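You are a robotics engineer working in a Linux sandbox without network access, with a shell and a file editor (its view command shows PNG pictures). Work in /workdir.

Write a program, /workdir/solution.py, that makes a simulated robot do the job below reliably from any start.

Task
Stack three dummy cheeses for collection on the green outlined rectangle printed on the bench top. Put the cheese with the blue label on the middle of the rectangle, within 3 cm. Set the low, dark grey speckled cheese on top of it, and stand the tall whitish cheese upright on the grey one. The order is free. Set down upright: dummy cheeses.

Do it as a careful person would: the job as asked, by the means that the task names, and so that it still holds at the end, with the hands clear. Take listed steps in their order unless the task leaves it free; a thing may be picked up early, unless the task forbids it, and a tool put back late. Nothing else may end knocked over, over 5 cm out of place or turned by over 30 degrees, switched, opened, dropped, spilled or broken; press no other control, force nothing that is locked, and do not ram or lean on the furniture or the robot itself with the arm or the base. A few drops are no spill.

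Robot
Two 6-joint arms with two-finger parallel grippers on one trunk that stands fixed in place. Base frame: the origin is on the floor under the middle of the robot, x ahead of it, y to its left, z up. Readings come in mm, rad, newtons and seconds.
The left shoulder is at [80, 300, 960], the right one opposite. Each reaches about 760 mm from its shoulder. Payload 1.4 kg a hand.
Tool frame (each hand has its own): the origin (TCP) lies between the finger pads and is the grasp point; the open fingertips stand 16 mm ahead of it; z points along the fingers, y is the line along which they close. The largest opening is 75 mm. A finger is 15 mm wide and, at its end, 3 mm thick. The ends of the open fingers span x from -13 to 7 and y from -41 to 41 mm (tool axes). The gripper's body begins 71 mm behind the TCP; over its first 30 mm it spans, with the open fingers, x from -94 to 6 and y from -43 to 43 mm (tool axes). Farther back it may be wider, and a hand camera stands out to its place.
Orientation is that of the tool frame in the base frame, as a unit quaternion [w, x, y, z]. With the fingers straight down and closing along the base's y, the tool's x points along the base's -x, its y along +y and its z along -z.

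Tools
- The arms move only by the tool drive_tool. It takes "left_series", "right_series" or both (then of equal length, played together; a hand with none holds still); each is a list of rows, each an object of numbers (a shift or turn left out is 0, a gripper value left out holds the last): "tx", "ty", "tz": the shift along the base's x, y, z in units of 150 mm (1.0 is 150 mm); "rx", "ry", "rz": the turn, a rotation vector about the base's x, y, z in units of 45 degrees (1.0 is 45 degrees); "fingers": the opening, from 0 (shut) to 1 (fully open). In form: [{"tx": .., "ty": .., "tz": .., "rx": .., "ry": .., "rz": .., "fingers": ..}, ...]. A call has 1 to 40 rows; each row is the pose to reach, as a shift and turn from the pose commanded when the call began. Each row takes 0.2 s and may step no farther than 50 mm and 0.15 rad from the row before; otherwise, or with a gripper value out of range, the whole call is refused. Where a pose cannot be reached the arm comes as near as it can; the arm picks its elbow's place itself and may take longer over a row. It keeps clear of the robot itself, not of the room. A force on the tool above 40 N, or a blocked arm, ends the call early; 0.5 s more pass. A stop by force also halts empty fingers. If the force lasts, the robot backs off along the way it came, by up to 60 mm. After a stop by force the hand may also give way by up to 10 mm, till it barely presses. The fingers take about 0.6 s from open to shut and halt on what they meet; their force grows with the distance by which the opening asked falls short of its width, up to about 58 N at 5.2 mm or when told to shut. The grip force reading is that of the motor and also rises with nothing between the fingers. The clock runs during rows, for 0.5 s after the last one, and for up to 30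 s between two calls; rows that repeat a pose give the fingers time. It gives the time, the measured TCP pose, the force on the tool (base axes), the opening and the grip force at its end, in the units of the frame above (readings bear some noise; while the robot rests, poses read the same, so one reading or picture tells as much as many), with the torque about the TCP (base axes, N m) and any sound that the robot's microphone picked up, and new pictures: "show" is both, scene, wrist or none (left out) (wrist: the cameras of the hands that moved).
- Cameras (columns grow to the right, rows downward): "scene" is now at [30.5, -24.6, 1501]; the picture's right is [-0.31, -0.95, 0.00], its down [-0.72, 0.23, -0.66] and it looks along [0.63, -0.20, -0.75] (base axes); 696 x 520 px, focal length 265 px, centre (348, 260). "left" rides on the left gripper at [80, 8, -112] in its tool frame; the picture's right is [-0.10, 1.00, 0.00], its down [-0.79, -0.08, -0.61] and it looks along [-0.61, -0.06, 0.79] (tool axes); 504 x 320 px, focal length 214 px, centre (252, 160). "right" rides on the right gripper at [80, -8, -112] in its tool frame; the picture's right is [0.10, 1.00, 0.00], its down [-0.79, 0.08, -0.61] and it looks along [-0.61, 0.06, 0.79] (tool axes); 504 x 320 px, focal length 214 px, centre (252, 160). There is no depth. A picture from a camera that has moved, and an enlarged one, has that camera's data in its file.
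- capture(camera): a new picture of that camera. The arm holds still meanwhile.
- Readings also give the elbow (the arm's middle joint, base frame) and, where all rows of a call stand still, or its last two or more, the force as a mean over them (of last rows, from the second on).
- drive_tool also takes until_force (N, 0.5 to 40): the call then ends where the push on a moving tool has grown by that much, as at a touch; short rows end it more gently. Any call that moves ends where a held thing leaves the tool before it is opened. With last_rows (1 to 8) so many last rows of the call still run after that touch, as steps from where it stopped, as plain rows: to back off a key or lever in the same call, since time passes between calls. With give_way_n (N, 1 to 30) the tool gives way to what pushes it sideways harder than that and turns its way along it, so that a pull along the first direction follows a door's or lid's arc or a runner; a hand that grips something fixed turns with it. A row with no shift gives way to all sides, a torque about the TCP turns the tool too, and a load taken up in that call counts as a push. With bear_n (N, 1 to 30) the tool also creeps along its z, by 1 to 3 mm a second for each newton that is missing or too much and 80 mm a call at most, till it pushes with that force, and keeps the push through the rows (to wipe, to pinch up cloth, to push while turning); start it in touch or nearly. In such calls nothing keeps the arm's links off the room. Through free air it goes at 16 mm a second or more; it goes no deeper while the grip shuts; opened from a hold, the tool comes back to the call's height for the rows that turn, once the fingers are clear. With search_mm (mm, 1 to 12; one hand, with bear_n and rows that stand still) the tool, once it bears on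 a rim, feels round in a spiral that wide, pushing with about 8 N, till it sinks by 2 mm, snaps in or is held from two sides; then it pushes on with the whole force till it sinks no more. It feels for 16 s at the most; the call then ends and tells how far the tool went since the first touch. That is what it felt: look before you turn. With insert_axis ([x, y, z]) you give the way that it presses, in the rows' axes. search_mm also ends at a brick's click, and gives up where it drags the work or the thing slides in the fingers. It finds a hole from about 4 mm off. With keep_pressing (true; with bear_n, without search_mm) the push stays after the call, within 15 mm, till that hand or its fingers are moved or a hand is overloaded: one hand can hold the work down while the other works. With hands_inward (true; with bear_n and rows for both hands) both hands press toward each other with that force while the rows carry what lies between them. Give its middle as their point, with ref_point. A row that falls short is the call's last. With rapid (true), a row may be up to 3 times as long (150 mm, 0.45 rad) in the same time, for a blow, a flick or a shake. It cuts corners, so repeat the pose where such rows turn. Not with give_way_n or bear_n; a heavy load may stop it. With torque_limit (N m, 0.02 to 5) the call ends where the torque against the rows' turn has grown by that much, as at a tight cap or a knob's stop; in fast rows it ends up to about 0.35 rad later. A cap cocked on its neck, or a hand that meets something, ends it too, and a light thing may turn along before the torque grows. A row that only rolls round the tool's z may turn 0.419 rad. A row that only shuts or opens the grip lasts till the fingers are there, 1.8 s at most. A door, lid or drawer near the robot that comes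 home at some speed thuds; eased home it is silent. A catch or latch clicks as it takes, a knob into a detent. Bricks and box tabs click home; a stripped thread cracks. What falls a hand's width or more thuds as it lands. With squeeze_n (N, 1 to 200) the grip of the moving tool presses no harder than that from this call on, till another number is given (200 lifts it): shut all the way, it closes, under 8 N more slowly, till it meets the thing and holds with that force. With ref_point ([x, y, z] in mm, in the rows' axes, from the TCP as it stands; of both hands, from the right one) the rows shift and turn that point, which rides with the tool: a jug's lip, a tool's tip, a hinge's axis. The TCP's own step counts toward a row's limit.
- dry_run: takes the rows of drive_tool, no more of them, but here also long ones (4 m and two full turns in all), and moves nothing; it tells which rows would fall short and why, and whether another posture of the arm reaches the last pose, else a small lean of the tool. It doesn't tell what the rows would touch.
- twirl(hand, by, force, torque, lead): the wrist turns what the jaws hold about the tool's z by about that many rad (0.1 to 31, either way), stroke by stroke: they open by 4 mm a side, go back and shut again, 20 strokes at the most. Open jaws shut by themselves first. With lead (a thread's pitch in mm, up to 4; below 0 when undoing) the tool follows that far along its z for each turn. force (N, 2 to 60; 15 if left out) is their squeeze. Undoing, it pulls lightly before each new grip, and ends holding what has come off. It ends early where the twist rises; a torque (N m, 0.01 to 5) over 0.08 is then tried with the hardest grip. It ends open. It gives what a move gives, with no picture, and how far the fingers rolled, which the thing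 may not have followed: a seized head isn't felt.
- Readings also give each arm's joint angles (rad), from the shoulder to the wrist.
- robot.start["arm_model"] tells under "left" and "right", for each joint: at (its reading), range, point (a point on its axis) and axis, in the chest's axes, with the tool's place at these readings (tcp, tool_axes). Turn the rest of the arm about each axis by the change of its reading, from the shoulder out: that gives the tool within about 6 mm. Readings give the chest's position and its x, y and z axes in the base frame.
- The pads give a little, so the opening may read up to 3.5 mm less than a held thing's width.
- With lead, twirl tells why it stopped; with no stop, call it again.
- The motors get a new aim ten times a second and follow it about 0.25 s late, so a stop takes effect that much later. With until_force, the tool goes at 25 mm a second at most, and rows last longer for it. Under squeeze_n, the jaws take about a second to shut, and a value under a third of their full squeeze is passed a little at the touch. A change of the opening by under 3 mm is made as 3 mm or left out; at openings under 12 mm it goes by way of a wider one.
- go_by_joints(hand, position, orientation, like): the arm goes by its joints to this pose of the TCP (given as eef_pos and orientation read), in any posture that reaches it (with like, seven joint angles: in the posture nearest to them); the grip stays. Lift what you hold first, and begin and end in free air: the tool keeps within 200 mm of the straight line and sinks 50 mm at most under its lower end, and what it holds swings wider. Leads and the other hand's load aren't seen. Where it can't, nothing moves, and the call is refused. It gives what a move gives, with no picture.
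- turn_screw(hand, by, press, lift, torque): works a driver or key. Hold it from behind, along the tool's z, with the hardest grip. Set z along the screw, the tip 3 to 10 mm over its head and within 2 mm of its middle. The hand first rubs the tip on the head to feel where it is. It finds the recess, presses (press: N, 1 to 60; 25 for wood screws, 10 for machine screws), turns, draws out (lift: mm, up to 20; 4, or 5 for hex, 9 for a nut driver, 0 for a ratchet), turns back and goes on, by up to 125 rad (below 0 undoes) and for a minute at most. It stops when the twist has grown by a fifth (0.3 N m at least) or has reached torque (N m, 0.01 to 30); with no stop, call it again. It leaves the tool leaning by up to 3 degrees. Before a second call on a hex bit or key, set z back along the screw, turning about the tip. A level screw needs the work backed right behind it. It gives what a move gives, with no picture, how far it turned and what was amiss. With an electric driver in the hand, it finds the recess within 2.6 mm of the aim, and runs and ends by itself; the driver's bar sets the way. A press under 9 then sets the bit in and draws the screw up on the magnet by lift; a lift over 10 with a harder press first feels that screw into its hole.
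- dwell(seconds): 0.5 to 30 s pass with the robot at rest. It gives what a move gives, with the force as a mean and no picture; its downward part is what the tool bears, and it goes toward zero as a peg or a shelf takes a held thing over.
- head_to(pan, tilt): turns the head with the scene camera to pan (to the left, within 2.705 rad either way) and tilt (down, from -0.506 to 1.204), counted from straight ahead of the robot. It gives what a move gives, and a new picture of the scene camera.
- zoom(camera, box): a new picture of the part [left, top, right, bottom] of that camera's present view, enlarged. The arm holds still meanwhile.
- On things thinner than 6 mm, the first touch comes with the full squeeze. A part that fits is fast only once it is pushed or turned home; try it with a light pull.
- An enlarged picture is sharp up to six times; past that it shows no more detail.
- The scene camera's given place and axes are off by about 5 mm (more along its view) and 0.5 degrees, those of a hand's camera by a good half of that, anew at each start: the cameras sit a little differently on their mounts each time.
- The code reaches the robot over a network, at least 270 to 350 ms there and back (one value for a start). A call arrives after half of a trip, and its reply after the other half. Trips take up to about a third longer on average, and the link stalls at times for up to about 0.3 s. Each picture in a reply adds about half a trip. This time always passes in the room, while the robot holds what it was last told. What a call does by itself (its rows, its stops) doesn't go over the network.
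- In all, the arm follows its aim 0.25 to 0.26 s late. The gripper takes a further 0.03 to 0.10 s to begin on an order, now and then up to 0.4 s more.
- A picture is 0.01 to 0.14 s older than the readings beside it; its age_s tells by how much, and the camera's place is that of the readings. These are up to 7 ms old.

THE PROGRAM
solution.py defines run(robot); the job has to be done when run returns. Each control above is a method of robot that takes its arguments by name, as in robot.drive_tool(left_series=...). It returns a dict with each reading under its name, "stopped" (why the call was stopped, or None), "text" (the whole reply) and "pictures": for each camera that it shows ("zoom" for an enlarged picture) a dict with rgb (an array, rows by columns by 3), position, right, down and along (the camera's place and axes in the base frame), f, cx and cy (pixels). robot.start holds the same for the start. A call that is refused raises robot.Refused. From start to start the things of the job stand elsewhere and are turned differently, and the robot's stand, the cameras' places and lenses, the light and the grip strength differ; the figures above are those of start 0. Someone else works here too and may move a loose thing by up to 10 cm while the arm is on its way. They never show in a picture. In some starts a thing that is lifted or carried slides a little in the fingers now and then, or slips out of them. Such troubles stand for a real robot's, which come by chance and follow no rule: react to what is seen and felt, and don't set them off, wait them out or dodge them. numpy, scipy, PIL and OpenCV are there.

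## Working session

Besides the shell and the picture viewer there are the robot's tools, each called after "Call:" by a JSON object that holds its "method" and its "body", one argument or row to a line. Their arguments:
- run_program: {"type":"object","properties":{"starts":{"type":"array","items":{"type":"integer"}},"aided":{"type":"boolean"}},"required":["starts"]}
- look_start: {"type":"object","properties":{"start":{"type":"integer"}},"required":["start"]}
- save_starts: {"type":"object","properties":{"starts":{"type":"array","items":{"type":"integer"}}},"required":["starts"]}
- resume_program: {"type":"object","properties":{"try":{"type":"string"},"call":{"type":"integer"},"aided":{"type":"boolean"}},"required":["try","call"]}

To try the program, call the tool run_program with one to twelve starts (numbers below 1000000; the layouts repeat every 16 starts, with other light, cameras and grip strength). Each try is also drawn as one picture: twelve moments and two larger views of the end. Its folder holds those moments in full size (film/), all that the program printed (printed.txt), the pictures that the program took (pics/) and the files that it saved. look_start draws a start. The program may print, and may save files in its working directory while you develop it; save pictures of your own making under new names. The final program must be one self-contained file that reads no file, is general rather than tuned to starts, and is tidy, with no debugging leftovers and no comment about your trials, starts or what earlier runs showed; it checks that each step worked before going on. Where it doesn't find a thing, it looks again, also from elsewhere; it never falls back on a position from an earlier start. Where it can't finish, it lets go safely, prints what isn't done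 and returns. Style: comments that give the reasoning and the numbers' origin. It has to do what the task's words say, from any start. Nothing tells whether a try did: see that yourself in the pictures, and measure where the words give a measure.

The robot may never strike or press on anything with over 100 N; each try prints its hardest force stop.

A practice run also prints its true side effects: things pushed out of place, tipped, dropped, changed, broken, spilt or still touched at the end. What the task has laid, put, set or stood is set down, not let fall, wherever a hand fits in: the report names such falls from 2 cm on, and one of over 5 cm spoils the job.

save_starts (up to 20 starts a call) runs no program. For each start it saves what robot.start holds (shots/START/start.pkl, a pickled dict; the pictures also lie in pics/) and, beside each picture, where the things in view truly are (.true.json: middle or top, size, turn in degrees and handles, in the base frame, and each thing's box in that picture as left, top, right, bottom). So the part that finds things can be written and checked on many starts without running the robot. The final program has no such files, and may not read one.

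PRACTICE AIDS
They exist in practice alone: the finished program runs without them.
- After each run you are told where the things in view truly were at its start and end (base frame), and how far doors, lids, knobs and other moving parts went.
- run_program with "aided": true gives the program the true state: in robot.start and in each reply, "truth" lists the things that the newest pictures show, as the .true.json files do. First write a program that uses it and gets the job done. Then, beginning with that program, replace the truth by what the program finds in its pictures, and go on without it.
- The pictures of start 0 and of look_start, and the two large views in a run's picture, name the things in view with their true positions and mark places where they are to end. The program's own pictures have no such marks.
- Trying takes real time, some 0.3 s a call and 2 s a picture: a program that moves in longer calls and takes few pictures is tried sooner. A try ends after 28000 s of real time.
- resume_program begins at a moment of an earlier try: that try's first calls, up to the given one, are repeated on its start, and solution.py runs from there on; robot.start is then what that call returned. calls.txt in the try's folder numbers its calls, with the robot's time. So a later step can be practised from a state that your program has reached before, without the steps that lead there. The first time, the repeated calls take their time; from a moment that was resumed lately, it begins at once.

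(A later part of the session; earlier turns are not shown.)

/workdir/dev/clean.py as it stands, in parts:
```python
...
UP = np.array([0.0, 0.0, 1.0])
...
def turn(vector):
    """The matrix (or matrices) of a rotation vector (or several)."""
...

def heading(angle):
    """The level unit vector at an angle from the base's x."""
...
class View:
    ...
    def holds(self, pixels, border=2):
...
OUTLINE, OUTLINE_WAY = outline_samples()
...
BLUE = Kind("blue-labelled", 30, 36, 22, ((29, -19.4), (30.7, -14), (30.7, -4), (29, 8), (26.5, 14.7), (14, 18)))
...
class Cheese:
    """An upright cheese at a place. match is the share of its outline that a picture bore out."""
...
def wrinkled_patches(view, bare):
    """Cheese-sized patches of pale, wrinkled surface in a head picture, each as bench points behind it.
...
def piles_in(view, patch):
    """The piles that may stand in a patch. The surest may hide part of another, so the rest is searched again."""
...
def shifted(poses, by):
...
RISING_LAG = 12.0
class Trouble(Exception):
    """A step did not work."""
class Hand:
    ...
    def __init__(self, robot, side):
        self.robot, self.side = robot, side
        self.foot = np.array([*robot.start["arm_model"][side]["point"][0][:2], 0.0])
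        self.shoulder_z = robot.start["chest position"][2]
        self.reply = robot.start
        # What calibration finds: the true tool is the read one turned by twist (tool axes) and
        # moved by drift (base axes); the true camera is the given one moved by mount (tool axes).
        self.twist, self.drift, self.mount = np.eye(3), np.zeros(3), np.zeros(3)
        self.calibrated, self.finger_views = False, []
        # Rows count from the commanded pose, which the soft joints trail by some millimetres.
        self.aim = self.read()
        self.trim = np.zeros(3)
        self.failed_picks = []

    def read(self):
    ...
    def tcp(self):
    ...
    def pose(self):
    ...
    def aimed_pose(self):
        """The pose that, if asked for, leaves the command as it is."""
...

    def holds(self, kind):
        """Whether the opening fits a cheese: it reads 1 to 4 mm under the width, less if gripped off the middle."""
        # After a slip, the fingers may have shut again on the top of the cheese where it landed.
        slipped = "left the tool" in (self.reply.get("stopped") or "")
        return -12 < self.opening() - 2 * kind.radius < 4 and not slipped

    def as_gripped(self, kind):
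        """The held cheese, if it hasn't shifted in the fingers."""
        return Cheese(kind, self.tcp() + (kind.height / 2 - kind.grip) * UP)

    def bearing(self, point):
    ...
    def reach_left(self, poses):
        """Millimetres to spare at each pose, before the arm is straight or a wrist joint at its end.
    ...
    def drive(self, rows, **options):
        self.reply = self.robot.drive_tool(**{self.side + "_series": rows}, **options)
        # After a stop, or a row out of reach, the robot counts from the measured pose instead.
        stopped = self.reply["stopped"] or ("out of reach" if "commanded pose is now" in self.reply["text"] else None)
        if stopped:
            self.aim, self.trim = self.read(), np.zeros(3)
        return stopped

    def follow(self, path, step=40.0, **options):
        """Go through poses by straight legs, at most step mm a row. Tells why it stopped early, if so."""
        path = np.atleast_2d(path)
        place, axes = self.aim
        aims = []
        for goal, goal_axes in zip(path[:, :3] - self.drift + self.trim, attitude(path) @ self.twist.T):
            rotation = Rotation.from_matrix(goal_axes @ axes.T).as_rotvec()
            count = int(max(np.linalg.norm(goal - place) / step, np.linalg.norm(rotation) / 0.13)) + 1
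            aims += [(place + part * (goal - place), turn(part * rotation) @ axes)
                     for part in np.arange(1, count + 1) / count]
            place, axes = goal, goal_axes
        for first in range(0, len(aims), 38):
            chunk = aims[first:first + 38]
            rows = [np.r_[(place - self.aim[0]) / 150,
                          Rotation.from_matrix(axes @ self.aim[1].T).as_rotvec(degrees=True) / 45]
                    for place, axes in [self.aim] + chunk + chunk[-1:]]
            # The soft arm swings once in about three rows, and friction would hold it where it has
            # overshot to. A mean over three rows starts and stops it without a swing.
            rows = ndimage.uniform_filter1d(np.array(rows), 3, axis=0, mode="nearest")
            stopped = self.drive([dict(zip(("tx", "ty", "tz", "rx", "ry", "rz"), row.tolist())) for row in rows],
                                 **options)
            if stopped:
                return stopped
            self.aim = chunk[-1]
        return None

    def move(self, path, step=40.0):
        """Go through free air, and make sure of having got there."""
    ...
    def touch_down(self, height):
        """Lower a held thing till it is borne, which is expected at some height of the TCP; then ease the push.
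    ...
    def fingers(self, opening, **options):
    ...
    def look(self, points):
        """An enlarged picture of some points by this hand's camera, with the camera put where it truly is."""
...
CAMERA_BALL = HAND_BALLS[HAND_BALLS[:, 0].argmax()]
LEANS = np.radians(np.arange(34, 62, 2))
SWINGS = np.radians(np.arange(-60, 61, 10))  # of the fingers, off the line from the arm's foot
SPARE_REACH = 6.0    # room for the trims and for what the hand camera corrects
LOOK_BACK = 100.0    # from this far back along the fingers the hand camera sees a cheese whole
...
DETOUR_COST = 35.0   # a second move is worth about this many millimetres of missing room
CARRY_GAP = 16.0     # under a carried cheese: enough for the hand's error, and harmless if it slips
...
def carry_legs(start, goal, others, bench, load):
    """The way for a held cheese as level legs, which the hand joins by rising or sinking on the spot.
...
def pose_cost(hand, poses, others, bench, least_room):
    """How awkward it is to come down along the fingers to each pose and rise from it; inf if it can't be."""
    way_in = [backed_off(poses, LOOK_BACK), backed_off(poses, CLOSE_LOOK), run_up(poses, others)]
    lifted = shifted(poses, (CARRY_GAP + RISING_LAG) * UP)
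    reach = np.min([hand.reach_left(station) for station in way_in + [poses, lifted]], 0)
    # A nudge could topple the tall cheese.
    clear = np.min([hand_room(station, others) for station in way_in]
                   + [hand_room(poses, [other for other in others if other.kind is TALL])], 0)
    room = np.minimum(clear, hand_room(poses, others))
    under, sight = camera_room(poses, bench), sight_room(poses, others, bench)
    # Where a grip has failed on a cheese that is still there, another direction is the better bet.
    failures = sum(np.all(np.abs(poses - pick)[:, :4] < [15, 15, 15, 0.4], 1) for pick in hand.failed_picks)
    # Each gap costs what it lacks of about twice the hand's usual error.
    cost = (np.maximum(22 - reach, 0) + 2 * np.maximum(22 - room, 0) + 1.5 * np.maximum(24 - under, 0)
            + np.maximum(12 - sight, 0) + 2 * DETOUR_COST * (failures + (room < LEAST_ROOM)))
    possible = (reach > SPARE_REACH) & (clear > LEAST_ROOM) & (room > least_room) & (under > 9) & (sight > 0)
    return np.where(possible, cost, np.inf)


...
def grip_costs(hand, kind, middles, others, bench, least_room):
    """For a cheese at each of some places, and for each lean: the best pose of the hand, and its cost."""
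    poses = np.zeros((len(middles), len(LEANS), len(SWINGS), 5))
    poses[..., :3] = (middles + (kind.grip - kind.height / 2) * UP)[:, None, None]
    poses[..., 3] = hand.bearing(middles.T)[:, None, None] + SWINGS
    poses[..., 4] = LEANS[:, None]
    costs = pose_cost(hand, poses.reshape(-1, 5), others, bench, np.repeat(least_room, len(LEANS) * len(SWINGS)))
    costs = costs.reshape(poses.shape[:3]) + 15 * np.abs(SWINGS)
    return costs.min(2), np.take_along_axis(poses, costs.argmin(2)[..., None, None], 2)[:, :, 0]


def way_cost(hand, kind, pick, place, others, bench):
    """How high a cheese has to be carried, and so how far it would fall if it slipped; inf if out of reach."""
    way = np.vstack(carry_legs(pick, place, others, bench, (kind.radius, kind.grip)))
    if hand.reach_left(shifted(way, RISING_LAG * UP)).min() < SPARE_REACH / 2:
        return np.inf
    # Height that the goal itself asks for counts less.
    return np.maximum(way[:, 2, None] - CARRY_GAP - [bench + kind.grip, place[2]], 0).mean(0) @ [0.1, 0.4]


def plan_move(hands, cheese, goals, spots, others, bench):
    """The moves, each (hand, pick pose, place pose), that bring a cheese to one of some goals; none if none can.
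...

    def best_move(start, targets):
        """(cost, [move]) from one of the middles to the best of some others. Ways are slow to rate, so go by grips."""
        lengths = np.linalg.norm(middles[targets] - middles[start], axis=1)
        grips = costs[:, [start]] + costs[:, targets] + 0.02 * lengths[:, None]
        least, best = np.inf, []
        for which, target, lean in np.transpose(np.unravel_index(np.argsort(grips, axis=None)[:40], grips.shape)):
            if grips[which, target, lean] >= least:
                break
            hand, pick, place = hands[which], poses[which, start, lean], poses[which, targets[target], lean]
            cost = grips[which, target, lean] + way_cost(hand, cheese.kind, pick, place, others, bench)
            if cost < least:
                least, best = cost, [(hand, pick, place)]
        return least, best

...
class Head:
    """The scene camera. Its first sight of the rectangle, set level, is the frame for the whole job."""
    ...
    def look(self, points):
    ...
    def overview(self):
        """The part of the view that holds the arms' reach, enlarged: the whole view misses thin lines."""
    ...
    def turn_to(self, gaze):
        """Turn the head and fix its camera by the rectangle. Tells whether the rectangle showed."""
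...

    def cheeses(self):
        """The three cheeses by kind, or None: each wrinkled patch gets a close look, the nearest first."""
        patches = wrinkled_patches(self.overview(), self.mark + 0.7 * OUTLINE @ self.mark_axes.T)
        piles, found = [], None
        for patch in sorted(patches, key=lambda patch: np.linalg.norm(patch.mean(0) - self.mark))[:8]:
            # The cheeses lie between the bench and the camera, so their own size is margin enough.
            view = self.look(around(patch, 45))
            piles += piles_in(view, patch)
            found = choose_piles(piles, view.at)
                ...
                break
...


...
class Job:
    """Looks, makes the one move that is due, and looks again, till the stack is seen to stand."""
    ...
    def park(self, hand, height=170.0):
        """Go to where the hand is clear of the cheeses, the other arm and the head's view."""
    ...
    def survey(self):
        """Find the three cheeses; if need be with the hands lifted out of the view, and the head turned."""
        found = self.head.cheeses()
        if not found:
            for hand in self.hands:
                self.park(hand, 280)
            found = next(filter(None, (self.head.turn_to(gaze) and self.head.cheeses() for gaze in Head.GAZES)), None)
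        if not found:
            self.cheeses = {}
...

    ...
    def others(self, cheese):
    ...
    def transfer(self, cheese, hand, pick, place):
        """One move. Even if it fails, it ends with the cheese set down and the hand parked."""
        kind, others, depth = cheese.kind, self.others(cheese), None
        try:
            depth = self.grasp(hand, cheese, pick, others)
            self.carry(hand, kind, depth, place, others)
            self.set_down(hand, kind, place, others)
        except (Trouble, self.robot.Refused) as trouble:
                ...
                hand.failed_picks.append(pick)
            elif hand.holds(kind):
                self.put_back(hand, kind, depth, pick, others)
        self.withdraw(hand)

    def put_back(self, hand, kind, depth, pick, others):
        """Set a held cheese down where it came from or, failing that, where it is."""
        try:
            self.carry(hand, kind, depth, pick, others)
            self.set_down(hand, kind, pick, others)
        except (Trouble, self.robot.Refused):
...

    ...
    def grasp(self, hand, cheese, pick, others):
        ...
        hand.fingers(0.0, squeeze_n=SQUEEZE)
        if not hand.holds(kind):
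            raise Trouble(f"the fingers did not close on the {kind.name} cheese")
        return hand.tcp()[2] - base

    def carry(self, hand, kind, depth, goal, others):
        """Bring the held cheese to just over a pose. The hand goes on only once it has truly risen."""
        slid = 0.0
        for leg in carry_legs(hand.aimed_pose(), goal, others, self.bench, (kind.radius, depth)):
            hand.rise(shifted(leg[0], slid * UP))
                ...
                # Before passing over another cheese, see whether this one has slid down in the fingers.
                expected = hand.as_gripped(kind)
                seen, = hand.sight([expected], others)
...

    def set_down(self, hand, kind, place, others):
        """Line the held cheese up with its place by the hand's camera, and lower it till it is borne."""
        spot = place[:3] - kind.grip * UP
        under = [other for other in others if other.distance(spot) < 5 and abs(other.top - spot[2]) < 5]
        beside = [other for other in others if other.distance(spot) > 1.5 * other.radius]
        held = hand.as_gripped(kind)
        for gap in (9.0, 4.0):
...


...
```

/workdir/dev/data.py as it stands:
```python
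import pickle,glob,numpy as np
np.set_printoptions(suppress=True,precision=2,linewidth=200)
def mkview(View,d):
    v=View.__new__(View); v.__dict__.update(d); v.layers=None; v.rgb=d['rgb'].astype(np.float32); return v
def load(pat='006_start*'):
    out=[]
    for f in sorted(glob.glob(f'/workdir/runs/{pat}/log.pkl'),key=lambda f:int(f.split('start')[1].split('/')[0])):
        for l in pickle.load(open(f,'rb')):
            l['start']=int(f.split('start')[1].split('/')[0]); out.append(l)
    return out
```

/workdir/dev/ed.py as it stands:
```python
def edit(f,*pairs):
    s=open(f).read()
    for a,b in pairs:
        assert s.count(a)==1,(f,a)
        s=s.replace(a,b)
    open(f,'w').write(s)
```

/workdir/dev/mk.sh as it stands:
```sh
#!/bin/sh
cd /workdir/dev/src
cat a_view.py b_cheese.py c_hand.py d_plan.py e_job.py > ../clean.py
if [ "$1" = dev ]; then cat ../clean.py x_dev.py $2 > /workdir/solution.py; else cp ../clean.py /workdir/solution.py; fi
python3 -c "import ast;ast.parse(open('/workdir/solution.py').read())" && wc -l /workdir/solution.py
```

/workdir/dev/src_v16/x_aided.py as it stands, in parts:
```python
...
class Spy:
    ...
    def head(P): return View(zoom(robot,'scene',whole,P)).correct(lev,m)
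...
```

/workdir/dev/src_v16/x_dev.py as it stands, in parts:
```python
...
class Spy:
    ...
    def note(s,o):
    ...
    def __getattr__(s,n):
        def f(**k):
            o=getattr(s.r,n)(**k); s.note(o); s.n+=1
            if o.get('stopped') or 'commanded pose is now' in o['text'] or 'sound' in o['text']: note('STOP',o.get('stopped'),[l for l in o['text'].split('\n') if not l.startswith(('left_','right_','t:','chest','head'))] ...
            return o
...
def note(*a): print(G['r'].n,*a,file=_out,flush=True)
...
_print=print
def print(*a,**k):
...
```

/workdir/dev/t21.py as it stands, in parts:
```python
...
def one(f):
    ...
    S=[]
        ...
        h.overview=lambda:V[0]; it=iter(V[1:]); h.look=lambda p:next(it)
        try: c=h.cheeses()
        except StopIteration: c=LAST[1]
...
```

```bash
cd /workdir/dev; export OMP_NUM_THREADS=1 OPENBLAS_NUM_THREADS=1; python3 t22.py '01[9]*'; python3 t22.py '018*' | grep -v FALSE; python3 - <<'E'
import re,glob,numpy as np
Q=[];S=[]
for f in sorted(glob.glob('../runs/01[89]*/notes.txt')):
    for l in open(f):
        if 'SURVEY' in l:
            for k,q,e in re.findall(r'(blue|grey|tall) \[.*?\] q([\d.]+) err\[(.*?)\]',l): Q.append((float(q),round(float(np.linalg.norm(np.array(e.split(),float))),1),f.split('/')[2],l.split()[0],k))
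        if ' sight ' in l and '019' in f:
            q,e=re.search(r'q([\d.]+).*vs true \[(.*?)\]',l).groups(); S.append((float(q),round(float(np.linalg.norm(np.array(e.split(),float))),1),f.split('/')[2],l.split()[0],l.split()[2]))
print(len(Q),sorted(set((q[0],q[2],q[4]) for q in Q))[:8]); print(sorted(Q,key=lambda q:-q[1])[:4])
print(len(S),sorted(S)[:6]); print(sorted(S,key=lambda q:-q[1])[:6])
E
cat > t32.py <<'E'
# false piles far from the true cheeses, in full surveys
import sys
exec(open('clean.py').read())
from data import *
from multiprocessing import Pool
def one(f):
    L=[l for l in pickle.load(open(f,'rb')) if l['tag']=='head' and l['true']]
    s=[L[0]]
    for l in L[1:]:
        if l['n']==s[-1]['n']+1: s.append(l)
    axes,mark=s[0]['mark']; V=[mkview(View,l['view']) for l in s]
    P=sorted(wrinkled_patches(V[0],mark+0.7*OUTLINE@axes.T),key=lambda p:np.linalg.norm(p.mean(0)-mark)); o=[]
    for p,v in zip(P,V[1:]):
        for pile in piles_in(v,p):
            c=pile[0][0]
            if min(np.linalg.norm(c.middle-t) for t in s[-1]['true'].values())>10: o.append(([(q.kind.name[0],round(float(q.match),2),round(float(y),2)) for q,y in pile],np.rint(c.middle-mark).astype(int).tolist()))
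    return f.split('/')[-2],len(P),sorted(o,key=lambda o:-o[0][0][1])[:3]
for r in Pool(2).map(one,sorted(glob.glob(f'/workdir/runs/{sys.argv[1]}/log.pkl'))): print(*r)
E
python3 t32.py '01[89]*' | cut -c1-250
```

```text
019_start49 115 blue target tall rel [-41.  89.] by [-16.  -7.] 18 to [556. -30.] feet 565 596
019_start52 115 blue target tall rel [ 21. 311.] by [16. 77.] 79 to [611. 320.] feet 829 552
019_start53 91 tall target tall rel [-26. 163.] by [-47.  88.] 100 to [483. 190.] feet 647 437
019_start62 36 tall target tall rel [170. 191.] by [  9. -68.] 69 to [610. -44.] feet 607 649
018_start50 38 tall target tall rel [-30. 274.] by [48. 68.] 83 to [584. 180.] feet 710 537
018_start52 54 tall target grey rel [-37. 289.] by [59. -8.] 60 to [597. 212.] feet 742 544
018_start53 70 tall target blue rel [-28. 164.] by [54. 79.] 96 to [582. 182.] feet 710 536
018_start54 85 tall target grey rel [ 21. 207.] by [71. -6.] 71 to [656.  39.] feet 686 651
018_start62 34 blue target blue rel [114.  87.] by [-60. -34.] 69 to [ 485. -115.] feet 463 594
354 [(0.26, '018_start50', 'tall'), (0.28, '018_start50', 'tall'), (0.29, '018_start50', 'blue'), (0.29, '018_start50', 'tall'), (0.33, '018_start50', 'tall'), (0.35, '018_start53', 'grey'), (0.36, '018_start53', 'grey'), (0.36, '019_start53', 'grey')]
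[(0.51, 3.0, '019_start52', '211', 'grey'), (0.52, 2.9, '018_start54', '260', 'grey'), (0.56, 2.8, '019_start53', '219', 'grey'), (0.55, 2.3, '019_start62', '177', 'grey')]
141 [(0.08, 68.4, '019_start62', '31', 'tall'), (0.19, 101.0, '019_start53', '86', 'tall'), (0.31, 9.4, '019_start62', '41', 'blue'), (0.35, 10.7, '019_start49', '98', 'tall'), (0.36, 3.5, '019_start49', '62', 'grey'), (0.37, 6.4, '019_start49', '157', 'blue')]
[(0.19, 101.0, '019_start53', '86', 'tall'), (0.08, 68.4, '019_start62', '31', 'tall'), (0.54, 45.9, '019_start62', '163', 'tall'), (0.5, 43.2, '019_start49', '45', 'tall'), (0.6, 21.7, '019_start52', '43', 'grey'), (0.44, 12.0, '019_start49', '127', 'tall')]
018_start48 15 [([('g', 0.66, 0.28)], [263, 303, 17])]
018_start49 8 [([('g', 0.55, 0.18)], [261, 307, 17]), ([('g', 0.27, -0.0)], [272, 550, 17]), ([('g', 0.27, -0.0)], [319, 547, 17])]
018_start50 14 [([('g', 0.57, 0.31)], [261, 304, 17]), ([('g', 0.52, 0.31)], [261, 304, 17])]
018_start52 7 [([('g', 0.74, 0.29)], [262, 305, 17]), ([('t', 0.24, 0.11)], [294, 529, 29])]
018_start53 8 [([('g', 0.72, 0.27)], [260, 307, 17])]
018_start54 10 [([('g', 0.77, 0.28)], [260, 305, 17]), ([('g', 0.33, 0.1), ('b', 0.39, 0.09)], [191, 524, 53]), ([('g', 0.32, 0.1)], [202, 538, 17])]
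018_start62 6 [([('g', 0.73, 0.29)], [401, 36, 17])]
019_start49 8 [([('g', 0.55, 0.18)], [261, 307, 17]), ([('g', 0.3, -0.0)], [288, 543, 17]), ([('t', 0.26, -0.0)], [236, 538, 29])]
019_start52 7 [([('g', 0.74, 0.29)], [262, 305, 17])]
019_start53 8 [([('g', 0.72, 0.27)], [260, 307, 17])]
019_start62 6 [([('g', 0.69, 0.29)], [401, 36, 17]), ([('g', 0.3, 0.11)], [537, 229, 17]), ([('t', 0.28, 0.13)], [560, 288, 29])]
```

```bash
cd /workdir/dev; cat > t33.py <<'E'
import pickle,sys,numpy as np
np.set_printoptions(suppress=True,precision=0,linewidth=200)
for run,n,k in [('018_start52',54,'tall'),('018_start54',85,'tall'),('019_start52',115,'blue'),('018_start53',70,'tall'),('008_start25',49,'grey'),('015_start37',48,'tall'),('019_start49',115,'blue')]:
    print('==',run,k); prev=None
    for l in open(f'../runs/{run}/notes.txt'):
        if ' MOVE ' in l and int(l.split()[0])<n: mv=' '.join(l.split()); n0=int(l.split()[0])
    print(mv[:110]); o=[]
    for l in pickle.load(open(f'../runs/{run}/log.pkl','rb')):
        if n0-1<=l['n']<=n and l['true']:
            p=l['true'][k]
            o.append(f"{l['tag'][0]}{l['n']}"+(str(p[:2]) if prev is None or np.linalg.norm(p-prev)>3 else '')); prev=p
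    print(*o)
E
python3 t33.py
```

```text
== 018_start52 tall
27 MOVE grey left [504.5 106.5 942.8] [-23.5 48. ] [662.2 108.8 942.8] [-7.6 48. ] reach [163.7 32. ]
h26[538. 219.] h27 s29[597. 211.] s32 s38 s40 s43 h51 h52 h53 h54
== 018_start54 tall
59 MOVE grey right [531.6 3.6 954. ] [32.8 46. ] [514.5 61.8 954. ] [ 8.5 46. ] reach [77.4 49.1]
h58[585.  44.] h59 s61 s64 s70[655.  38.] s72 s74 h82 h83 h84 h85
== 019_start52 blue
84 MOVE tall left [537.9 219.8 955.8] [10.5 36. ] [527.9 252.2 955.8] [-5.8 36. ] reach [103.6 117.9]
h83[596. 241.] h84 s86 s89[612. 318.] s96 s98 h108 h109 h110 h111 h112 h113 h114 h115
== 018_start53 tall
59 MOVE blue left [590.1 74.1 956.9] [-33.1 46. ] [595.2 110.8 956.9] [-9.5 46. ] reach [52.1 58.3]
h58[529. 102.] h59 s61[582. 180.] s64 h67 h68 h69 h70
== 008_start25 grey
22 MOVE blue right [552.6 -51.6 944.6] [ 6.8 40. ] [ 559.6 -168.4 944.6] [14.8 40. ] reach [40.4 75.3]
h21[472. -31.] h22 s24[500.  15.] s27 s34 s36 h46 h47 h48 h49
== 015_start37 tall
23 MOVE blue left [600.7 67.9 952.7] [-33.2 44. ] [611.9 73.2 952.7] [-32.3 44. ] reach [43.5 36. ]
h22[552. 189.] h23 s25[599. 242.] s28 s35 s38 h45 h46 h47 h48
== 019_start49 blue
81 MOVE tall right [604.6 53.7 969. ] [33. 56.] [633.7 -49.8 969. ] [23.6 56. ] reach [33.9 55.8]
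h80[573. -23.] h81 s83 s86 s92 s94 s98 h113[556. -30.] h114 h115
```

```bash
cd /workdir; grep -rh "commanded pose is now\|fell short\|falls short\|not reach" runs/*/notes.txt runs/*/printed.txt 2>/dev/null | grep -v "left the tool" | cut -c1-420 | sort | uniq | head -6
```

```text
(no output)
```

```bash
cd /workdir; ls runs | cut -c1-3 | uniq | tr '\n' ' '; grep -rhi "reach" runs/00[0-4]*/printed.txt runs/00[0-4]*/*.txt 2>/dev/null | cut -c1-300 | sort | uniq | head -8
```

```text
002 003 004 005 006 007 008 009 010 011 012 013 014 015 016 017 018 019 
```

```bash
cd /workdir/dev; cat > src/x_reach.py <<'E'

def _do(j):
    h=j.hands[0]; j.bench=930.
    h.move(shifted(h.pose(),110*UP)); j.park(h)
    def show(tag,s): _print(tag,s,h.tcp(),round(float(np.degrees(h.pose()[4])),1),[l[:260] for l in h.reply['text'].split('\n') if not l.startswith(('left','right_','right joints','t:','chest','head'))])
    p=np.r_[500,-300,1080,0.3,np.radians(56)]
    while h.reach_left(p)>0: p[0]+=0.5
    _print(p)
    back=shifted(p,[-50,0,0]); h.move(back)
    for d in (-3,3,8,16):
        show(d,h.follow(shifted(p,[d,0,0]),15)); h.follow(back,15); _print('   back',h.tcp()-back[:3])
    show('through',h.follow([shifted(p,[16,0,0]),back],15))
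Job.do=_do
E
./mk.sh dev x_reach.py
```

```text
1299 /workdir/solution.py
```

Call:
{"method": "run_program", "body": {
  "starts": [49],
  "aided": true
}}

```text
start 49: the program ran to its end; ended at 28 s after 12 calls; force stops 0; side effects: none; picture: runs/020_start49/film.png
truly, at the start (base frame, mm): blue-labelled dummy cheese middle [575.0, -26.0, 948.0], turned -42.0 degrees; green pick-up mark top [615.0, -115.0, 930.0], turned -90.0 degrees; ash grey dummy cheese middle [545.0, 60.0, 947.0], turned -90.0 degrees; tall white dummy cheese middle [579.0, 165.0, 959.0], turned -109.0 degrees; top right drawer middle [679.0, 55.0, 798.0], slid to 0.0 (shut 0.0, open 380.0); second right drawer middle [679.0, 55.0, 649.0], slid to 0.0 (shut 0.0, open 380.0)
truly, at the end (base frame, mm): blue-labelled dummy cheese middle [575.0, -26.0, 948.0], turned -42.0 degrees; green pick-up mark top [615.0, -115.0, 930.0], turned -90.0 degrees; ash grey dummy cheese middle [545.0, 60.0, 947.0], turned -90.0 degrees; tall white dummy cheese middle [579.0, 165.0, 959.0], turned -109.0 degrees; reject tray middle [850.0, -100.0, 955.0], turned -90.0 degrees; undersized dummy cheese middle [850.0, -60.0, 947.0], turned -90.0 degrees; top right drawer middle [679.0, 55.0, 798.0], slid to 0.0 (shut 0.0, open 380.0); second right drawer middle [679.0, 55.0, 649.0], slid to 0.0 (shut 0.0, open 380.0)
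truly, parts that move: top right drawer slides from 0 (shut) to 380 (open) mm: 0 at the start, 0 to 0 on the way, 0 at the end; second right drawer slides from 0 (shut) to 380 (open) mm: 0 at the start, 0 to 0 on the way, 0 at the end
[ 673.  -300.  1080.     0.3    1. ]
-3 None [ 670.8 -300.3 1088.8] 57.2 []
   back [ 3.2  0.5 -2. ]
3 None [ 672.6 -301.1 1088.8] 57.3 ['right hand out of reach, approached as far as the arm can: row 6 (row 6: the arm is stretched; short by 4.0 mm and 0.0 rad)']
   back [-2.7  1.6 -1.5]
8 None [ 673.1 -300.5 1070.1] 54.9 ['right hand out of reach, approached as far as the arm can: row 6 (row 6: the arm is stretched; short by 4.0 mm and 0.0 rad)']
   back [-3.6  1.  -1.6]
16 None [ 675.2 -300.  1093.3] 58.3 ['right hand out of reach, approached as far as the arm can: row 7 (row 7: the arm is stretched; short by 6.0 mm and 0.0 rad)']
   back [-10.3   2.3  -1.2]
through None [ 611.3 -297.8 1070.5] 55.3 []
```

```bash
cd /workdir/dev; export OMP_NUM_THREADS=1 OPENBLAS_NUM_THREADS=1; cp -r src src_v19; python3 - <<'E'
from ed import edit
edit('src/x_dev.py',("'commanded pose is now' in o['text']","'out of reach' in o['text']"),("('left_','right_','t:','chest','head')","('left_','right_','t:','chest','head','left joints','right joints')"))
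edit('src/c_hand.py',
('''        # After a stop, or a row out of reach, the robot counts from the measured pose instead.
        stopped = self.reply["stopped"] or ("out of reach" if "commanded pose is now" in self.reply["text"] else None)
        if stopped:
            self.aim, self.trim = self.read(), np.zeros(3)
        return stopped
''','''        if self.reply["stopped"]:
            # After a stop, the robot counts from the measured pose instead.
            self.aim, self.trim = self.read(), np.zeros(3)
        return self.reply["stopped"]
'''),
('''    def follow(self, path, step=40.0, **options):''','''    def follow(self, path, step=40.0):'''),
('''        path = np.atleast_2d(path)
        place, axes = self.aim
''','''        path = shifted(np.atleast_2d(path), self.trim)
        # Past its reach the arm would end at another command than the one given, so keep 3 mm inside.
        path = shifted(path, np.clip(self.reach_left(path) - 3, -20, 0)[:, None] * heading(self.bearing(path.T)))
        place, axes = self.aim
'''),
("path[:, :3] - self.drift + self.trim,","path[:, :3] - self.drift,"),
('''            stopped = self.drive([dict(zip(("tx", "ty", "tz", "rx", "ry", "rz"), row.tolist())) for row in rows],
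                                 **options)
            if stopped:
''','''            if stopped := self.drive([dict(zip(("tx", "ty", "tz", "rx", "ry", "rz"), row.tolist())) for row in rows]):
'''),
("        self.failed_picks = []\n","        self.load = None  # the cheese last gripped, counted from the TCP: ahead, aside and up\n        self.failed_picks = []\n"),
('''    def holds(self, kind):
        """Whether the opening fits a cheese:''','''    def holds(self):
        """Whether the opening fits the load:'''),
("2 * kind.radius < 4","2 * self.load.radius < 4"),
('''    def as_gripped(self, kind):
        """The held cheese, if it hasn't shifted in the fingers."""
        return Cheese(kind, self.tcp() + (kind.height / 2 - kind.grip) * UP)
''','''    def load_at(self, pose):
        """The held cheese with the hand at a pose, if it hasn't shifted in the fingers."""
        return Cheese(self.load.kind, pose[:3] + turn(pose[3] * UP) @ self.load.middle)
'''))
edit('src/d_plan.py',
('''LEANS = np.radians(np.arange(34, 62, 2))
''','''# The ways to grip: the lean, and how much higher than usual and how far short of the cheese's axis the TCP is.
# The last three take it by the fingertips, which leaves the camera room to lean farther and reaches 30 mm more.
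GRIPS = np.array([(lean, 0, 0) for lean in range(34, 62, 2)] + [(53, 5, 8), (55.5, 9, 9), (58, 13, 10)])
LEANS, HIGHER, SHORT = np.radians(GRIPS[:, 0]), GRIPS[:, 1], GRIPS[:, 2]
'''),
("SPARE_REACH = 6.0    #","SPARE_REACH = 10.0   #"),
('''    lifted = shifted(poses, (CARRY_GAP + RISING_LAG) * UP)
    reach = np.min([hand.reach_left(station) for station in way_in + [poses, lifted]], 0)
''','''    reach = np.min([hand.reach_left(station) for station in way_in + [poses]], 0)
    to_lift = np.minimum(reach, hand.reach_left(shifted(poses, (CARRY_GAP + RISING_LAG) * UP)))
'''),
("np.maximum(22 - reach, 0)","np.maximum(22 - to_lift, 0)"),
('''and for each lean: the best''','''and for each way to grip: the best'''),
('''    poses[..., :3] = (middles + (kind.grip - kind.height / 2) * UP)[:, None, None]
    poses[..., 3] = hand.bearing(middles.T)[:, None, None] + SWINGS
    poses[..., 4] = LEANS[:, None]
''','''    poses[..., 3] = hand.bearing(middles.T)[:, None, None] + SWINGS
    poses[..., 4] = LEANS[:, None]
    poses[..., :3] = middles[:, None, None] - SHORT[:, None, None] * heading(poses[..., 3])
    poses[..., 2] += kind.grip + HIGHER[:, None] - kind.height / 2
'''),
("+ 15 * np.abs(SWINGS)\n","+ 15 * np.abs(SWINGS) + 2 * DETOUR_COST * (SHORT[:, None] > 0)\n"),
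('''def way_cost(hand, kind, pick, place, others, bench):''','''def way_cost(hand, pick, place, others, bench, load):'''),
('''bench, (kind.radius, kind.grip)))
    if hand.reach_left(shifted(way, RISING_LAG * UP)).min() < SPARE_REACH / 2:''','''bench, load))
    if hand.reach_left(way).min() < 0:'''),
("[bench + kind.grip, place[2]]","[bench + load[1], place[2]]"),
('''            cost = grips[which, target, lean] + way_cost(hand, cheese.kind, pick, place, others, bench)
''','''            load = cheese.radius + SHORT[lean], cheese.kind.grip + HIGHER[lean]
            cost = grips[which, target, lean] + way_cost(hand, pick, place, others, bench, load)
'''))
s=open('src/d_plan.py').read()
a=s.index('    def best_move'); s=s[:a]+s[a:].replace(', lean',', grip').replace('[lean]','[grip]'); open('src/d_plan.py','w').write(s.replace('len(LEANS)','len(GRIPS)'))
edit('src/e_job.py',
("kind, others, depth = cheese.kind, self.others(cheese), None","others, depth = self.others(cheese), None"),
("self.carry(hand, kind, depth, place, others)\n            self.set_down(hand, kind, place","self.carry(hand, depth, place, others)\n            self.set_down(hand, place"),
("elif hand.holds(kind):\n                self.put_back(hand, kind, ","elif hand.holds():\n                self.put_back(hand, "),
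("def put_back(self, hand, kind, ","def put_back(self, hand, "),
("self.carry(hand, kind, depth, pick, others)\n            self.set_down(hand, kind, pick","self.carry(hand, depth, pick, others)\n            self.set_down(hand, pick"),
("if hand.holds(kind):\n                hand.touch_down(self.bench + kind.grip)","if hand.holds():\n                hand.touch_down(self.bench + depth)"),
('''        if not hand.holds(kind):
            raise Trouble(f"the fingers did not close''','''        hand.load = Cheese(kind, (cheese.middle - pick[:3]) @ turn(pick[3] * UP))
        if not hand.holds():
            raise Trouble(f"the fingers did not close'''),
("def carry(self, hand, kind, ","def carry(self, hand, "),
('''        slid = 0.0
        for leg in carry_legs(hand.aimed_pose(), goal, others, self.bench, (kind.radius, depth)):''','''        kind, slid = hand.load.kind, 0.0
        load = kind.radius + hand.load.middle[0], depth
        for leg in carry_legs(hand.aimed_pose(), goal, others, self.bench, load):'''),
("expected = hand.as_gripped(kind)","expected = hand.load_at(hand.pose())"),
("            if not hand.holds(kind):","            if not hand.holds():"),
("def set_down(self, hand, kind, ","def set_down(self, hand, "),
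("spot = place[:3] - kind.grip * UP","spot = hand.load_at(place).middle - hand.load.kind.height / 2 * UP"),
("held = hand.as_gripped(kind)","held = hand.load_at(hand.pose())"),
('''    def cheeses(self):
        """The three cheeses by kind, or None: each wrinkled patch gets a close look, the nearest first."""
        patches = wrinkled_patches(self.overview(), self.mark + 0.7 * OUTLINE @ self.mark_axes.T)
''','''    def cheeses(self, feet):
        """The three cheeses by kind, or None: each wrinkled patch near the arms' feet gets a close look."""
        patches = wrinkled_patches(self.overview(), self.mark + 0.7 * OUTLINE @ self.mark_axes.T)
        # The arms reach 700 mm, and the bench behind a cheese lies up to 40 mm farther.
        patches = [patch for patch in patches if np.linalg.norm((patch[:, None] - feet)[..., :2], axis=-1).min() < 740]
'''),
('''        found = self.head.cheeses()
''','''        feet = [hand.foot for hand in self.hands]
        found = self.head.cheeses(feet)
'''),
('''            found = next(filter(None, (self.head.turn_to(gaze) and self.head.cheeses() for gaze in Head.GAZES)), None)
''','''            looks = (self.head.cheeses(feet) for gaze in Head.GAZES if self.head.turn_to(gaze))
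            found = next(filter(None, looks), None)
'''))
E
cat > src/x_far.py <<'E'

# dev only: first put the blue cheese far away
_next=Job.next_move
def _scramble(j):
    G['k']=G.get('k',0)+1
    if G['k']>1: return _next(j)
    rng=np.random.default_rng(int(j.head.mark[0]*1000)+G['k'])
    c=j.cheeses[BLUE]
    for far in np.arange(rng.choice([700,675]),640,-4):
        p=c.middle.copy(); p[1]+=rng.uniform(-30,30)
        while min(np.linalg.norm((p-h.foot)[:2]) for h in j.hands)<far: p[0]+=1
        if p[0]-j.head.mark[0]>110: continue
        plan=plan_move(j.hands,c,p[None],np.zeros((0,3)),j.others(c),j.bench)
        if plan: note('FAR',far); return c,*plan[0]
    return _next(j)
Job.next_move=_scramble
E
./mk.sh dev x_far.py; python3 t13.py > /tmp/new2.txt; diff <(sed 's/ [0-9.]*$//' /tmp/new.txt) <(sed 's/ [0-9.]*$//' /tmp/new2.txt); python3 t25.py move 35 186 213 273 284 291 295 305 | cut -c1-200; grep -n "as_gripped\|holds(kind\|kind.grip" clean.py
```

```text
1313 /workdir/solution.py
2c2
< 1 True ['br l46 16x105', 'gr l46 16x80,52x120', 'tl l36 16x90', 'tr l52 16x95,86x135']
---
> 1 True ['br l46 16x105', 'gr l46 16x80,52x120', 'tl l48 16x90', 'tr l52 16x95,86x135']
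6c6
< 5 True ['bl l48 27x135,16x10', 'gr l46 16x60,52x120', 'tl l58 16x155,86x115']
---
> 5 True ['bl l46 22x135,16x10', 'gr l46 16x60,52x120', 'tl l58 16x155,86x115']
8c8
< 7 True ['bl l48 16x135', 'br l44 16x80', 'gr l46 16x60,52x120', 'tl l52 16x95', 'tr l52 16x95,86x135']
---
> 7 True ['bl l48 16x135', 'br l44 16x80', 'gr l46 16x60,52x120', 'tl l48 16x95', 'tr l52 16x95,86x135']
16c16
< 15 True ['br l44 16x120', 'gr l46 16x85,52x120', 'tl l52 16x70', 'tr l52 16x95,86x135']
---
> 15 True ['br l44 16x120', 'gr l46 16x85,52x120', 'tl l48 16x70', 'tr l52 16x95,86x135']
0.875 [0 1 0 5 2] farthest ok 683
False 295 7 b 709 {'b': [104, 154], 'g': [-84, 147], 't': [-21, 276]} ['no han']
896:    poses[..., 2] += kind.grip + HIGHER[:, None] - kind.height / 2
933:            load = cheese.radius + SHORT[grip], cheese.kind.grip + HIGHER[grip]
```

```bash
cd /workdir/dev; export OMP_NUM_THREADS=1 OPENBLAS_NUM_THREADS=1; python3 - <<'E'
from ed import edit
edit('src/e_job.py',
('''        patches = [patch for patch in patches if np.linalg.norm((patch[:, None] - feet)[..., :2], axis=-1).min() < 740]
''','''        patches = [patch[np.linalg.norm((patch[:, None] - feet)[..., :2], axis=-1).min(1) < 740] for patch in patches]
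'''),
("sorted(patches, key=","sorted(filter(len, patches), key="))
edit('t21.py',("h.cheeses()","h.cheeses([np.array([60.,300,0]),np.array([60.,-300,0])])"))
E
./mk.sh dev x_far.py;  python3 t21.py clean.py '019_start62' 2>&1 | grep -v "false pile" | cut -c1-220 | tail -4
```

```text
1313 /workdir/solution.py
21 match [0.38 0.39 0.43 0.53] err [0.58 1.73 2.22 2.35]
[(0.38, '019_start62', 88, 'grey'), (0.43, '019_start62', 64, 'grey'), (0.44, '019_start62', 20, 'grey'), (0.44, '019_start62', 34, 'grey'), (0.45, '019_start62', 119, 'grey'), (0.46, '019_start62', 34, 'tall')]
[(2.3, '019_start62', 176, 'grey'), (1.7, '019_start62', 148, 'grey'), (1.6, '019_start62', 176, 'tall'), (1.6, '019_start62', 64, 'tall')]
```

Call:
{"method": "run_program", "body": {
  "starts": [55],
  "aided": true
}}

```text
start 55: the program ran to its end; ended at 272 s after 156 calls; force stops 0; side effects: none; picture: runs/021_start55/film.png
truly, at the start (base frame, mm): blue-labelled dummy cheese middle [621.0, 34.0, 948.0], turned 35.0 degrees; green pick-up mark top [615.0, -115.0, 930.0], turned -90.0 degrees; ash grey dummy cheese middle [531.0, 32.0, 947.0], turned -171.0 degrees; tall white dummy cheese middle [594.0, 161.0, 959.0], turned 71.0 degrees; top right drawer middle [679.0, 55.0, 798.0], slid to 0.0 (shut 0.0, open 380.0); second right drawer middle [679.0, 55.0, 649.0], slid to 0.0 (shut 0.0, open 380.0)
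truly, at the end (base frame, mm): blue-labelled dummy cheese middle [615.0, -113.0, 948.0], turned 24.0 degrees; green pick-up mark top [615.0, -115.0, 930.0], turned -90.0 degrees; ash grey dummy cheese middle [613.0, -115.0, 983.0], turned 173.0 degrees; tall white dummy cheese middle [613.0, -116.0, 1029.0], turned 43.0 degrees; round dummy cheese middle [860.0, 185.0, 954.0], turned -90.0 degrees; top right drawer middle [679.0, 55.0, 798.0], slid to 0.0 (shut 0.0, open 380.0); pass tray middle [850.0, 140.0, 955.0], turned -90.0 degrees
truly, parts that move: top right drawer slides from 0 (shut) to 380 (open) mm: 0 at the start, 0 to 0 on the way, 0 at the end; second right drawer slides from 0 (shut) to 380 (open) mm: 0 at the start, 0 to 0 on the way, 0 at the end
```

```bash
cd /workdir/dev; sed -n '/FAR/,/MOVE grey/p' ../runs/021_start55/notes.txt | sed 's/  */ /g; s/F \[[^]]*\]//; s/\[ /[/g; s/ \]/]/g; s/vs guess \[[^]]*\]//; s/ to \[[^]]*\]//' | cut -c1-125 | head -52
```

```text
22 FAR 667
22 MOVE blue right [618.3 32.7 958.2] [30.8 58.] [664.1 30.3 958.2] [28.7 58.] reach [47.1 10.9]
23 off [-4.4 -2.5 -0.4] trim [0. 0. 0.] z 1010.8  75.0
24 sight blue q0.40  vs true [2.4 1.5 3.] vs tcp [101.7 4.7 -66.5] tilt 0
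25 off [-3.2 -2.2 1.7] trim [0. 0. 0.] z 1001.5  75.0
26 off [0.1 -0.6 2.9] trim [2.6 1.7 -1.3] z 988.2  75.0
27 sight blue q0.59  vs true [-1.1 1.6 4.3] vs tcp [45.1 1. -42.7] tilt 0
28 off [1.1 0.7 0.8] trim [2.5 2.2 -3.7] z 978.0  75.0
29 off [1.1 0. 0.6] trim [1.6 1.6 -4.3] z 968.9  75.0
30 off [0.2 0.7 1.2] trim [0.8 1.6 -4.8] z 963.5  75.0
31 fingers 55.6
32 off [-3.1 0.1 9.3] trim [0.6 1. 12.] z 987.3  55.6
33 off [-6.1 4.5 4.9] trim [0.6 1. 12.] z 982.9  55.6
34 sight blue q0.77  vs true [3.3 -2.7 8.2] vs tcp [9.8 -0.6 -16.4] tilt 2
35 off [-2.1 3.8 7.3] trim [0.6 1. 12.] z 974.0  55.6
36 off [-1.1 1.5 2.6] trim [2.2 -2. 6.1] z 969.3  55.6
37 sight blue q0.74  vs true [3.7 -2.6 7.5] vs tcp [10.9 -0.1 -15.6] tilt 2
38 off [4.6 0.6 3.1] trim [3.1 -3.2 4.] z 963.9  55.6
39 off [3. 0.3 3.1] trim [-0.6 -3.6 1.5] z 963.9  55.6
40 off [1.6 0.3 2.3] trim [-3. -3.9 -1.] z 963.1  55.6
40 touch_down 956.7
41 off [0.2 0. 3.] trim [-4.4 -4.1 -2.8] z 963.1  55.6
42 off [0.2 -0.1 5.] trim [-4.4 -4.1 -2.8] z 962.6  55.6
43 off [-0.5 -0.4 1.4] trim [-4.4 -4.1 -2.8] z 963.0  55.6
43 touched 6.2
44 fingers 74.8
45 off [-4.2 -3.1 -11.6] trim [-4.3 -4.1 -2.8] z 1003.0  74.8
46 off [1.3 1.2 -6.3] trim [0. 0. 0.] z 1086.9  74.8
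50 SURVEY 16 blue [50.9 149.4 18.] q0.52 err[-0.4 0.5 0.] t0| grey [-83.7 147.9 17.] q0.50 err[-0. 0.7 0.] t0| tall [-20.8 27
50 MOVE blue right [663.2 33. 958.2] [28.9 58.] [611.5 -114.8 958.2] [18.6 58.] reach [10.5 110.3]
51 off [-3.6 -3. 2.] trim [0. 0. 0.] z 1013.2  74.8
52 sight blue q0.54  vs true [-1.8 1.3 4.9] vs tcp [96.6 5. -67.] tilt 0
53 off [-0.8 -2.8 4.7] trim [0. 0. 0.] z 1006.1  74.8
54 off [0.2 0.6 2.3] trim [0.7 2.3 -3.8] z 989.1  74.8
55 sight blue q0.51  vs true [-0.9 1. 4.3] vs tcp [47.9 -0.6 -43.6] tilt 0
56 off [-0.1 0.9 0.5] trim [0.5 1.8 -5.7] z 977.9  74.8
57 off [0.5 -0.2 1.2] trim [0.6 1. -6.1] z 969.7  74.8
58 off [0.3 0.5 -0.3] trim [0.2 1.2 -7.1] z 962.2  74.8
59 fingers 55.6
60 off [-6.9 -0.2 7.] trim [-0.1 0.8 12.] z 985.3  55.6
61 off [-2. 3.1 -2.6] trim [-0.2 0.8 12.] z 975.7  55.6
62 sight blue q0.67  vs true [2. -3.1 5.9] vs tcp [11.8 -0.2 -14.6] tilt 3
63 off [-2.7 2.7 -0.1] trim [-0.2 0.8 12.] z 964.7  55.6
64 off [-2.6 1.2 0.] trim [1.9 -1.4 12.1] z 964.8  55.6
65 sight blue q0.61  vs true [3.3 -2.2 5.9] vs tcp [12.2 0.2 -14.7] tilt 3
66 off [0.5 -0.3 7.1] trim [4. -2.4 12.1] z 967.0  55.6
67 off [1.1 -0.6 5.] trim [3.6 -2.1 6.4] z 964.9  55.6
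68 off [0.5 -0.6 1.8] trim [2.7 -1.6 2.3] z 961.7  55.6
68 touch_down 955.8
69 off [1. -0.2 2.3] trim [2.4 -1.1 0.9] z 961.1  55.6
70 off [1.7 0.2 4.4] trim [2.4 -1.1 0.9] z 960.7  55.6
71 off [1.6 0.1 0.6] trim [2.4 -1.1 0.9] z 960.9  55.6
```

Call:
{"method": "run_program", "body": {
  "starts": [66,69,76,65],
  "aided": true
}}

```text
start 66: the program ran to its end; ended at 232 s after 136 calls; force stops 0; side effects: none; picture: runs/022_start66/film.png
truly, at the start (base frame, mm): blue-labelled dummy cheese middle [598.0, -17.0, 948.0], turned -167.0 degrees; green pick-up mark top [565.0, -165.0, 930.0], turned -90.0 degrees; ash grey dummy cheese middle [483.0, 4.0, 947.0], turned -45.0 degrees; tall white dummy cheese middle [537.0, 108.0, 959.0], turned -57.0 degrees; top right drawer middle [629.0, 5.0, 798.0], slid to 0.0 (shut 0.0, open 380.0)
truly, at the end (base frame, mm): blue-labelled dummy cheese middle [567.0, -164.0, 948.0], turned -178.0 degrees; green pick-up mark top [565.0, -165.0, 930.0], turned -90.0 degrees; ash grey dummy cheese middle [568.0, -164.0, 983.0], turned -65.0 degrees; tall white dummy cheese middle [569.0, -164.0, 1029.0], turned -82.0 degrees; reject tray middle [800.0, -150.0, 955.0], turned -90.0 degrees; undersized dummy cheese middle [800.0, -110.0, 947.0], turned -90.0 degrees; round dummy cheese middle [810.0, 135.0, 954.0], turned -90.0 degrees; pass tray middle [800.0, 90.0, 955.0], turned -90.0 degrees; wire rack middle [835.0, 470.0, 936.0], turned -89.0 degrees
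truly, parts that move: top right drawer slides from 0 (shut) to 380 (open) mm: 0 at the start, 0 to 0 on the way, 0 at the end; second right drawer slides from 0 (shut) to 380 (open) mm: 0 at the start, 0 to 0 on the way, 0 at the end; cell lamp switch turns from 0 (shut) to 90 (open) degrees: 90 at the start, 90 to 90 on the way, 90 at the end; main switch turns from 0 (shut) to 90 (open) degrees: 90 at the start, 90 to 90 on the way, 90 at the end

start 69: the program ran to its end; ended at 196 s after 112 calls; force stops 0; side effects: none; picture: runs/022_start69/film.png
truly, at the start (base frame, mm): blue-labelled dummy cheese middle [600.0, 69.0, 948.0], turned -90.0 degrees; green pick-up mark top [565.0, -65.0, 930.0], turned -90.0 degrees; ash grey dummy cheese middle [479.0, 78.0, 947.0], turned -75.0 degrees; tall white dummy cheese middle [550.0, 190.0, 959.0], turned -90.0 degrees; top right drawer middle [629.0, 105.0, 798.0], slid to 0.0 (shut 0.0, open 380.0); second right drawer middle [629.0, 105.0, 649.0], slid to 0.0 (shut 0.0, open 380.0)
truly, at the end (base frame, mm): blue-labelled dummy cheese middle [559.0, -66.0, 948.0], turned -106.0 degrees; green pick-up mark top [565.0, -65.0, 930.0], turned -90.0 degrees; ash grey dummy cheese middle [560.0, -68.0, 983.0], turned -94.0 degrees; tall white dummy cheese middle [554.0, -65.0, 1029.0], turned -114.0 degrees; round dummy cheese middle [810.0, 235.0, 954.0], turned -90.0 degrees; pass tray middle [800.0, 190.0, 955.0], turned -90.0 degrees; top right drawer middle [629.0, 105.0, 798.0], slid to 0.0 (shut 0.0, open 380.0)
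truly, parts that move: top right drawer slides from 0 (shut) to 380 (open) mm: 0 at the start, 0 to 0 on the way, 0 at the end; second right drawer slides from 0 (shut) to 380 (open) mm: 0 at the start, 0 to 0 on the way, 0 at the end
Looking again, because the blue-labelled cheese is not where it was.
Looking again, because a move was stopped in row 1 (right hand): the held thing left the tool.

start 76: the program ran to its end; ended at 241 s after 135 calls; force stops 0; side effects: none; picture: runs/022_start76/film.png
truly, at the start (base frame, mm): blue-labelled dummy cheese middle [595.0, -15.0, 948.0], turned 70.0 degrees; green pick-up mark top [565.0, -165.0, 930.0], turned -90.0 degrees; ash grey dummy cheese middle [481.0, -12.0, 947.0], turned -64.0 degrees; tall white dummy cheese middle [531.0, 112.0, 959.0], turned 142.0 degrees; top right drawer middle [629.0, 5.0, 798.0], slid to 0.0 (shut 0.0, open 380.0)
truly, at the end (base frame, mm): blue-labelled dummy cheese middle [568.0, -163.0, 948.0], turned 58.0 degrees; green pick-up mark top [565.0, -165.0, 930.0], turned -90.0 degrees; ash grey dummy cheese middle [573.0, -162.0, 983.0], turned -82.0 degrees; tall white dummy cheese middle [571.0, -163.0, 1029.0], turned 116.0 degrees; reject tray middle [800.0, -150.0, 955.0], turned -90.0 degrees; undersized dummy cheese middle [800.0, -110.0, 947.0], turned -90.0 degrees; round dummy cheese middle [810.0, 135.0, 954.0], turned -90.0 degrees; pass tray middle [800.0, 90.0, 955.0], turned -90.0 degrees; wire rack middle [835.0, 470.0, 936.0], turned -89.0 degrees; top right drawer middle [629.0, 5.0, 798.0], slid to 0.0 (shut 0.0, open 380.0)
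truly, parts that move: top right drawer slides from 0 (shut) to 380 (open) mm: 0 at the start, 0 to 0 on the way, 0 at the end; second right drawer slides from 0 (shut) to 380 (open) mm: 0 at the start, 0 to 0 on the way, 0 at the end; cell lamp switch turns from 0 (shut) to 90 (open) degrees: 90 at the start, 90 to 90 on the way, 90 at the end; main switch turns from 0 (shut) to 90 (open) degrees: 90 at the start, 90 to 90 on the way, 90 at the end

start 65: the program ran to its end; ended at 279 s after 156 calls; force stops 0; side effects: none; picture: runs/022_start65/film.png
truly, at the start (base frame, mm): blue-labelled dummy cheese middle [575.0, -26.0, 948.0], turned -42.0 degrees; green pick-up mark top [615.0, -115.0, 930.0], turned -90.0 degrees; ash grey dummy cheese middle [545.0, 60.0, 947.0], turned -90.0 degrees; tall white dummy cheese middle [579.0, 165.0, 959.0], turned -109.0 degrees; top right drawer middle [679.0, 55.0, 798.0], slid to 0.0 (shut 0.0, open 380.0); second right drawer middle [679.0, 55.0, 649.0], slid to 0.0 (shut 0.0, open 380.0)
truly, at the end (base frame, mm): blue-labelled dummy cheese middle [619.0, -111.0, 948.0], turned -62.0 degrees; green pick-up mark top [615.0, -115.0, 930.0], turned -90.0 degrees; ash grey dummy cheese middle [614.0, -113.0, 983.0], turned -108.0 degrees; tall white dummy cheese middle [612.0, -113.0, 1029.0], turned -138.0 degrees; round dummy cheese middle [860.0, 185.0, 954.0], turned -90.0 degrees; pass tray middle [850.0, 140.0, 955.0], turned -90.0 degrees; top right drawer middle [679.0, 55.0, 798.0], slid to 0.0 (shut 0.0, open 380.0); reject tray middle [850.0, -100.0, 955.0], turned -90.0 degrees
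truly, parts that move: top right drawer slides from 0 (shut) to 380 (open) mm: 0 at the start, 0 to 0 on the way, 0 at the end; second right drawer slides from 0 (shut) to 380 (open) mm: 0 at the start, 0 to 0 on the way, 0 at the end
```

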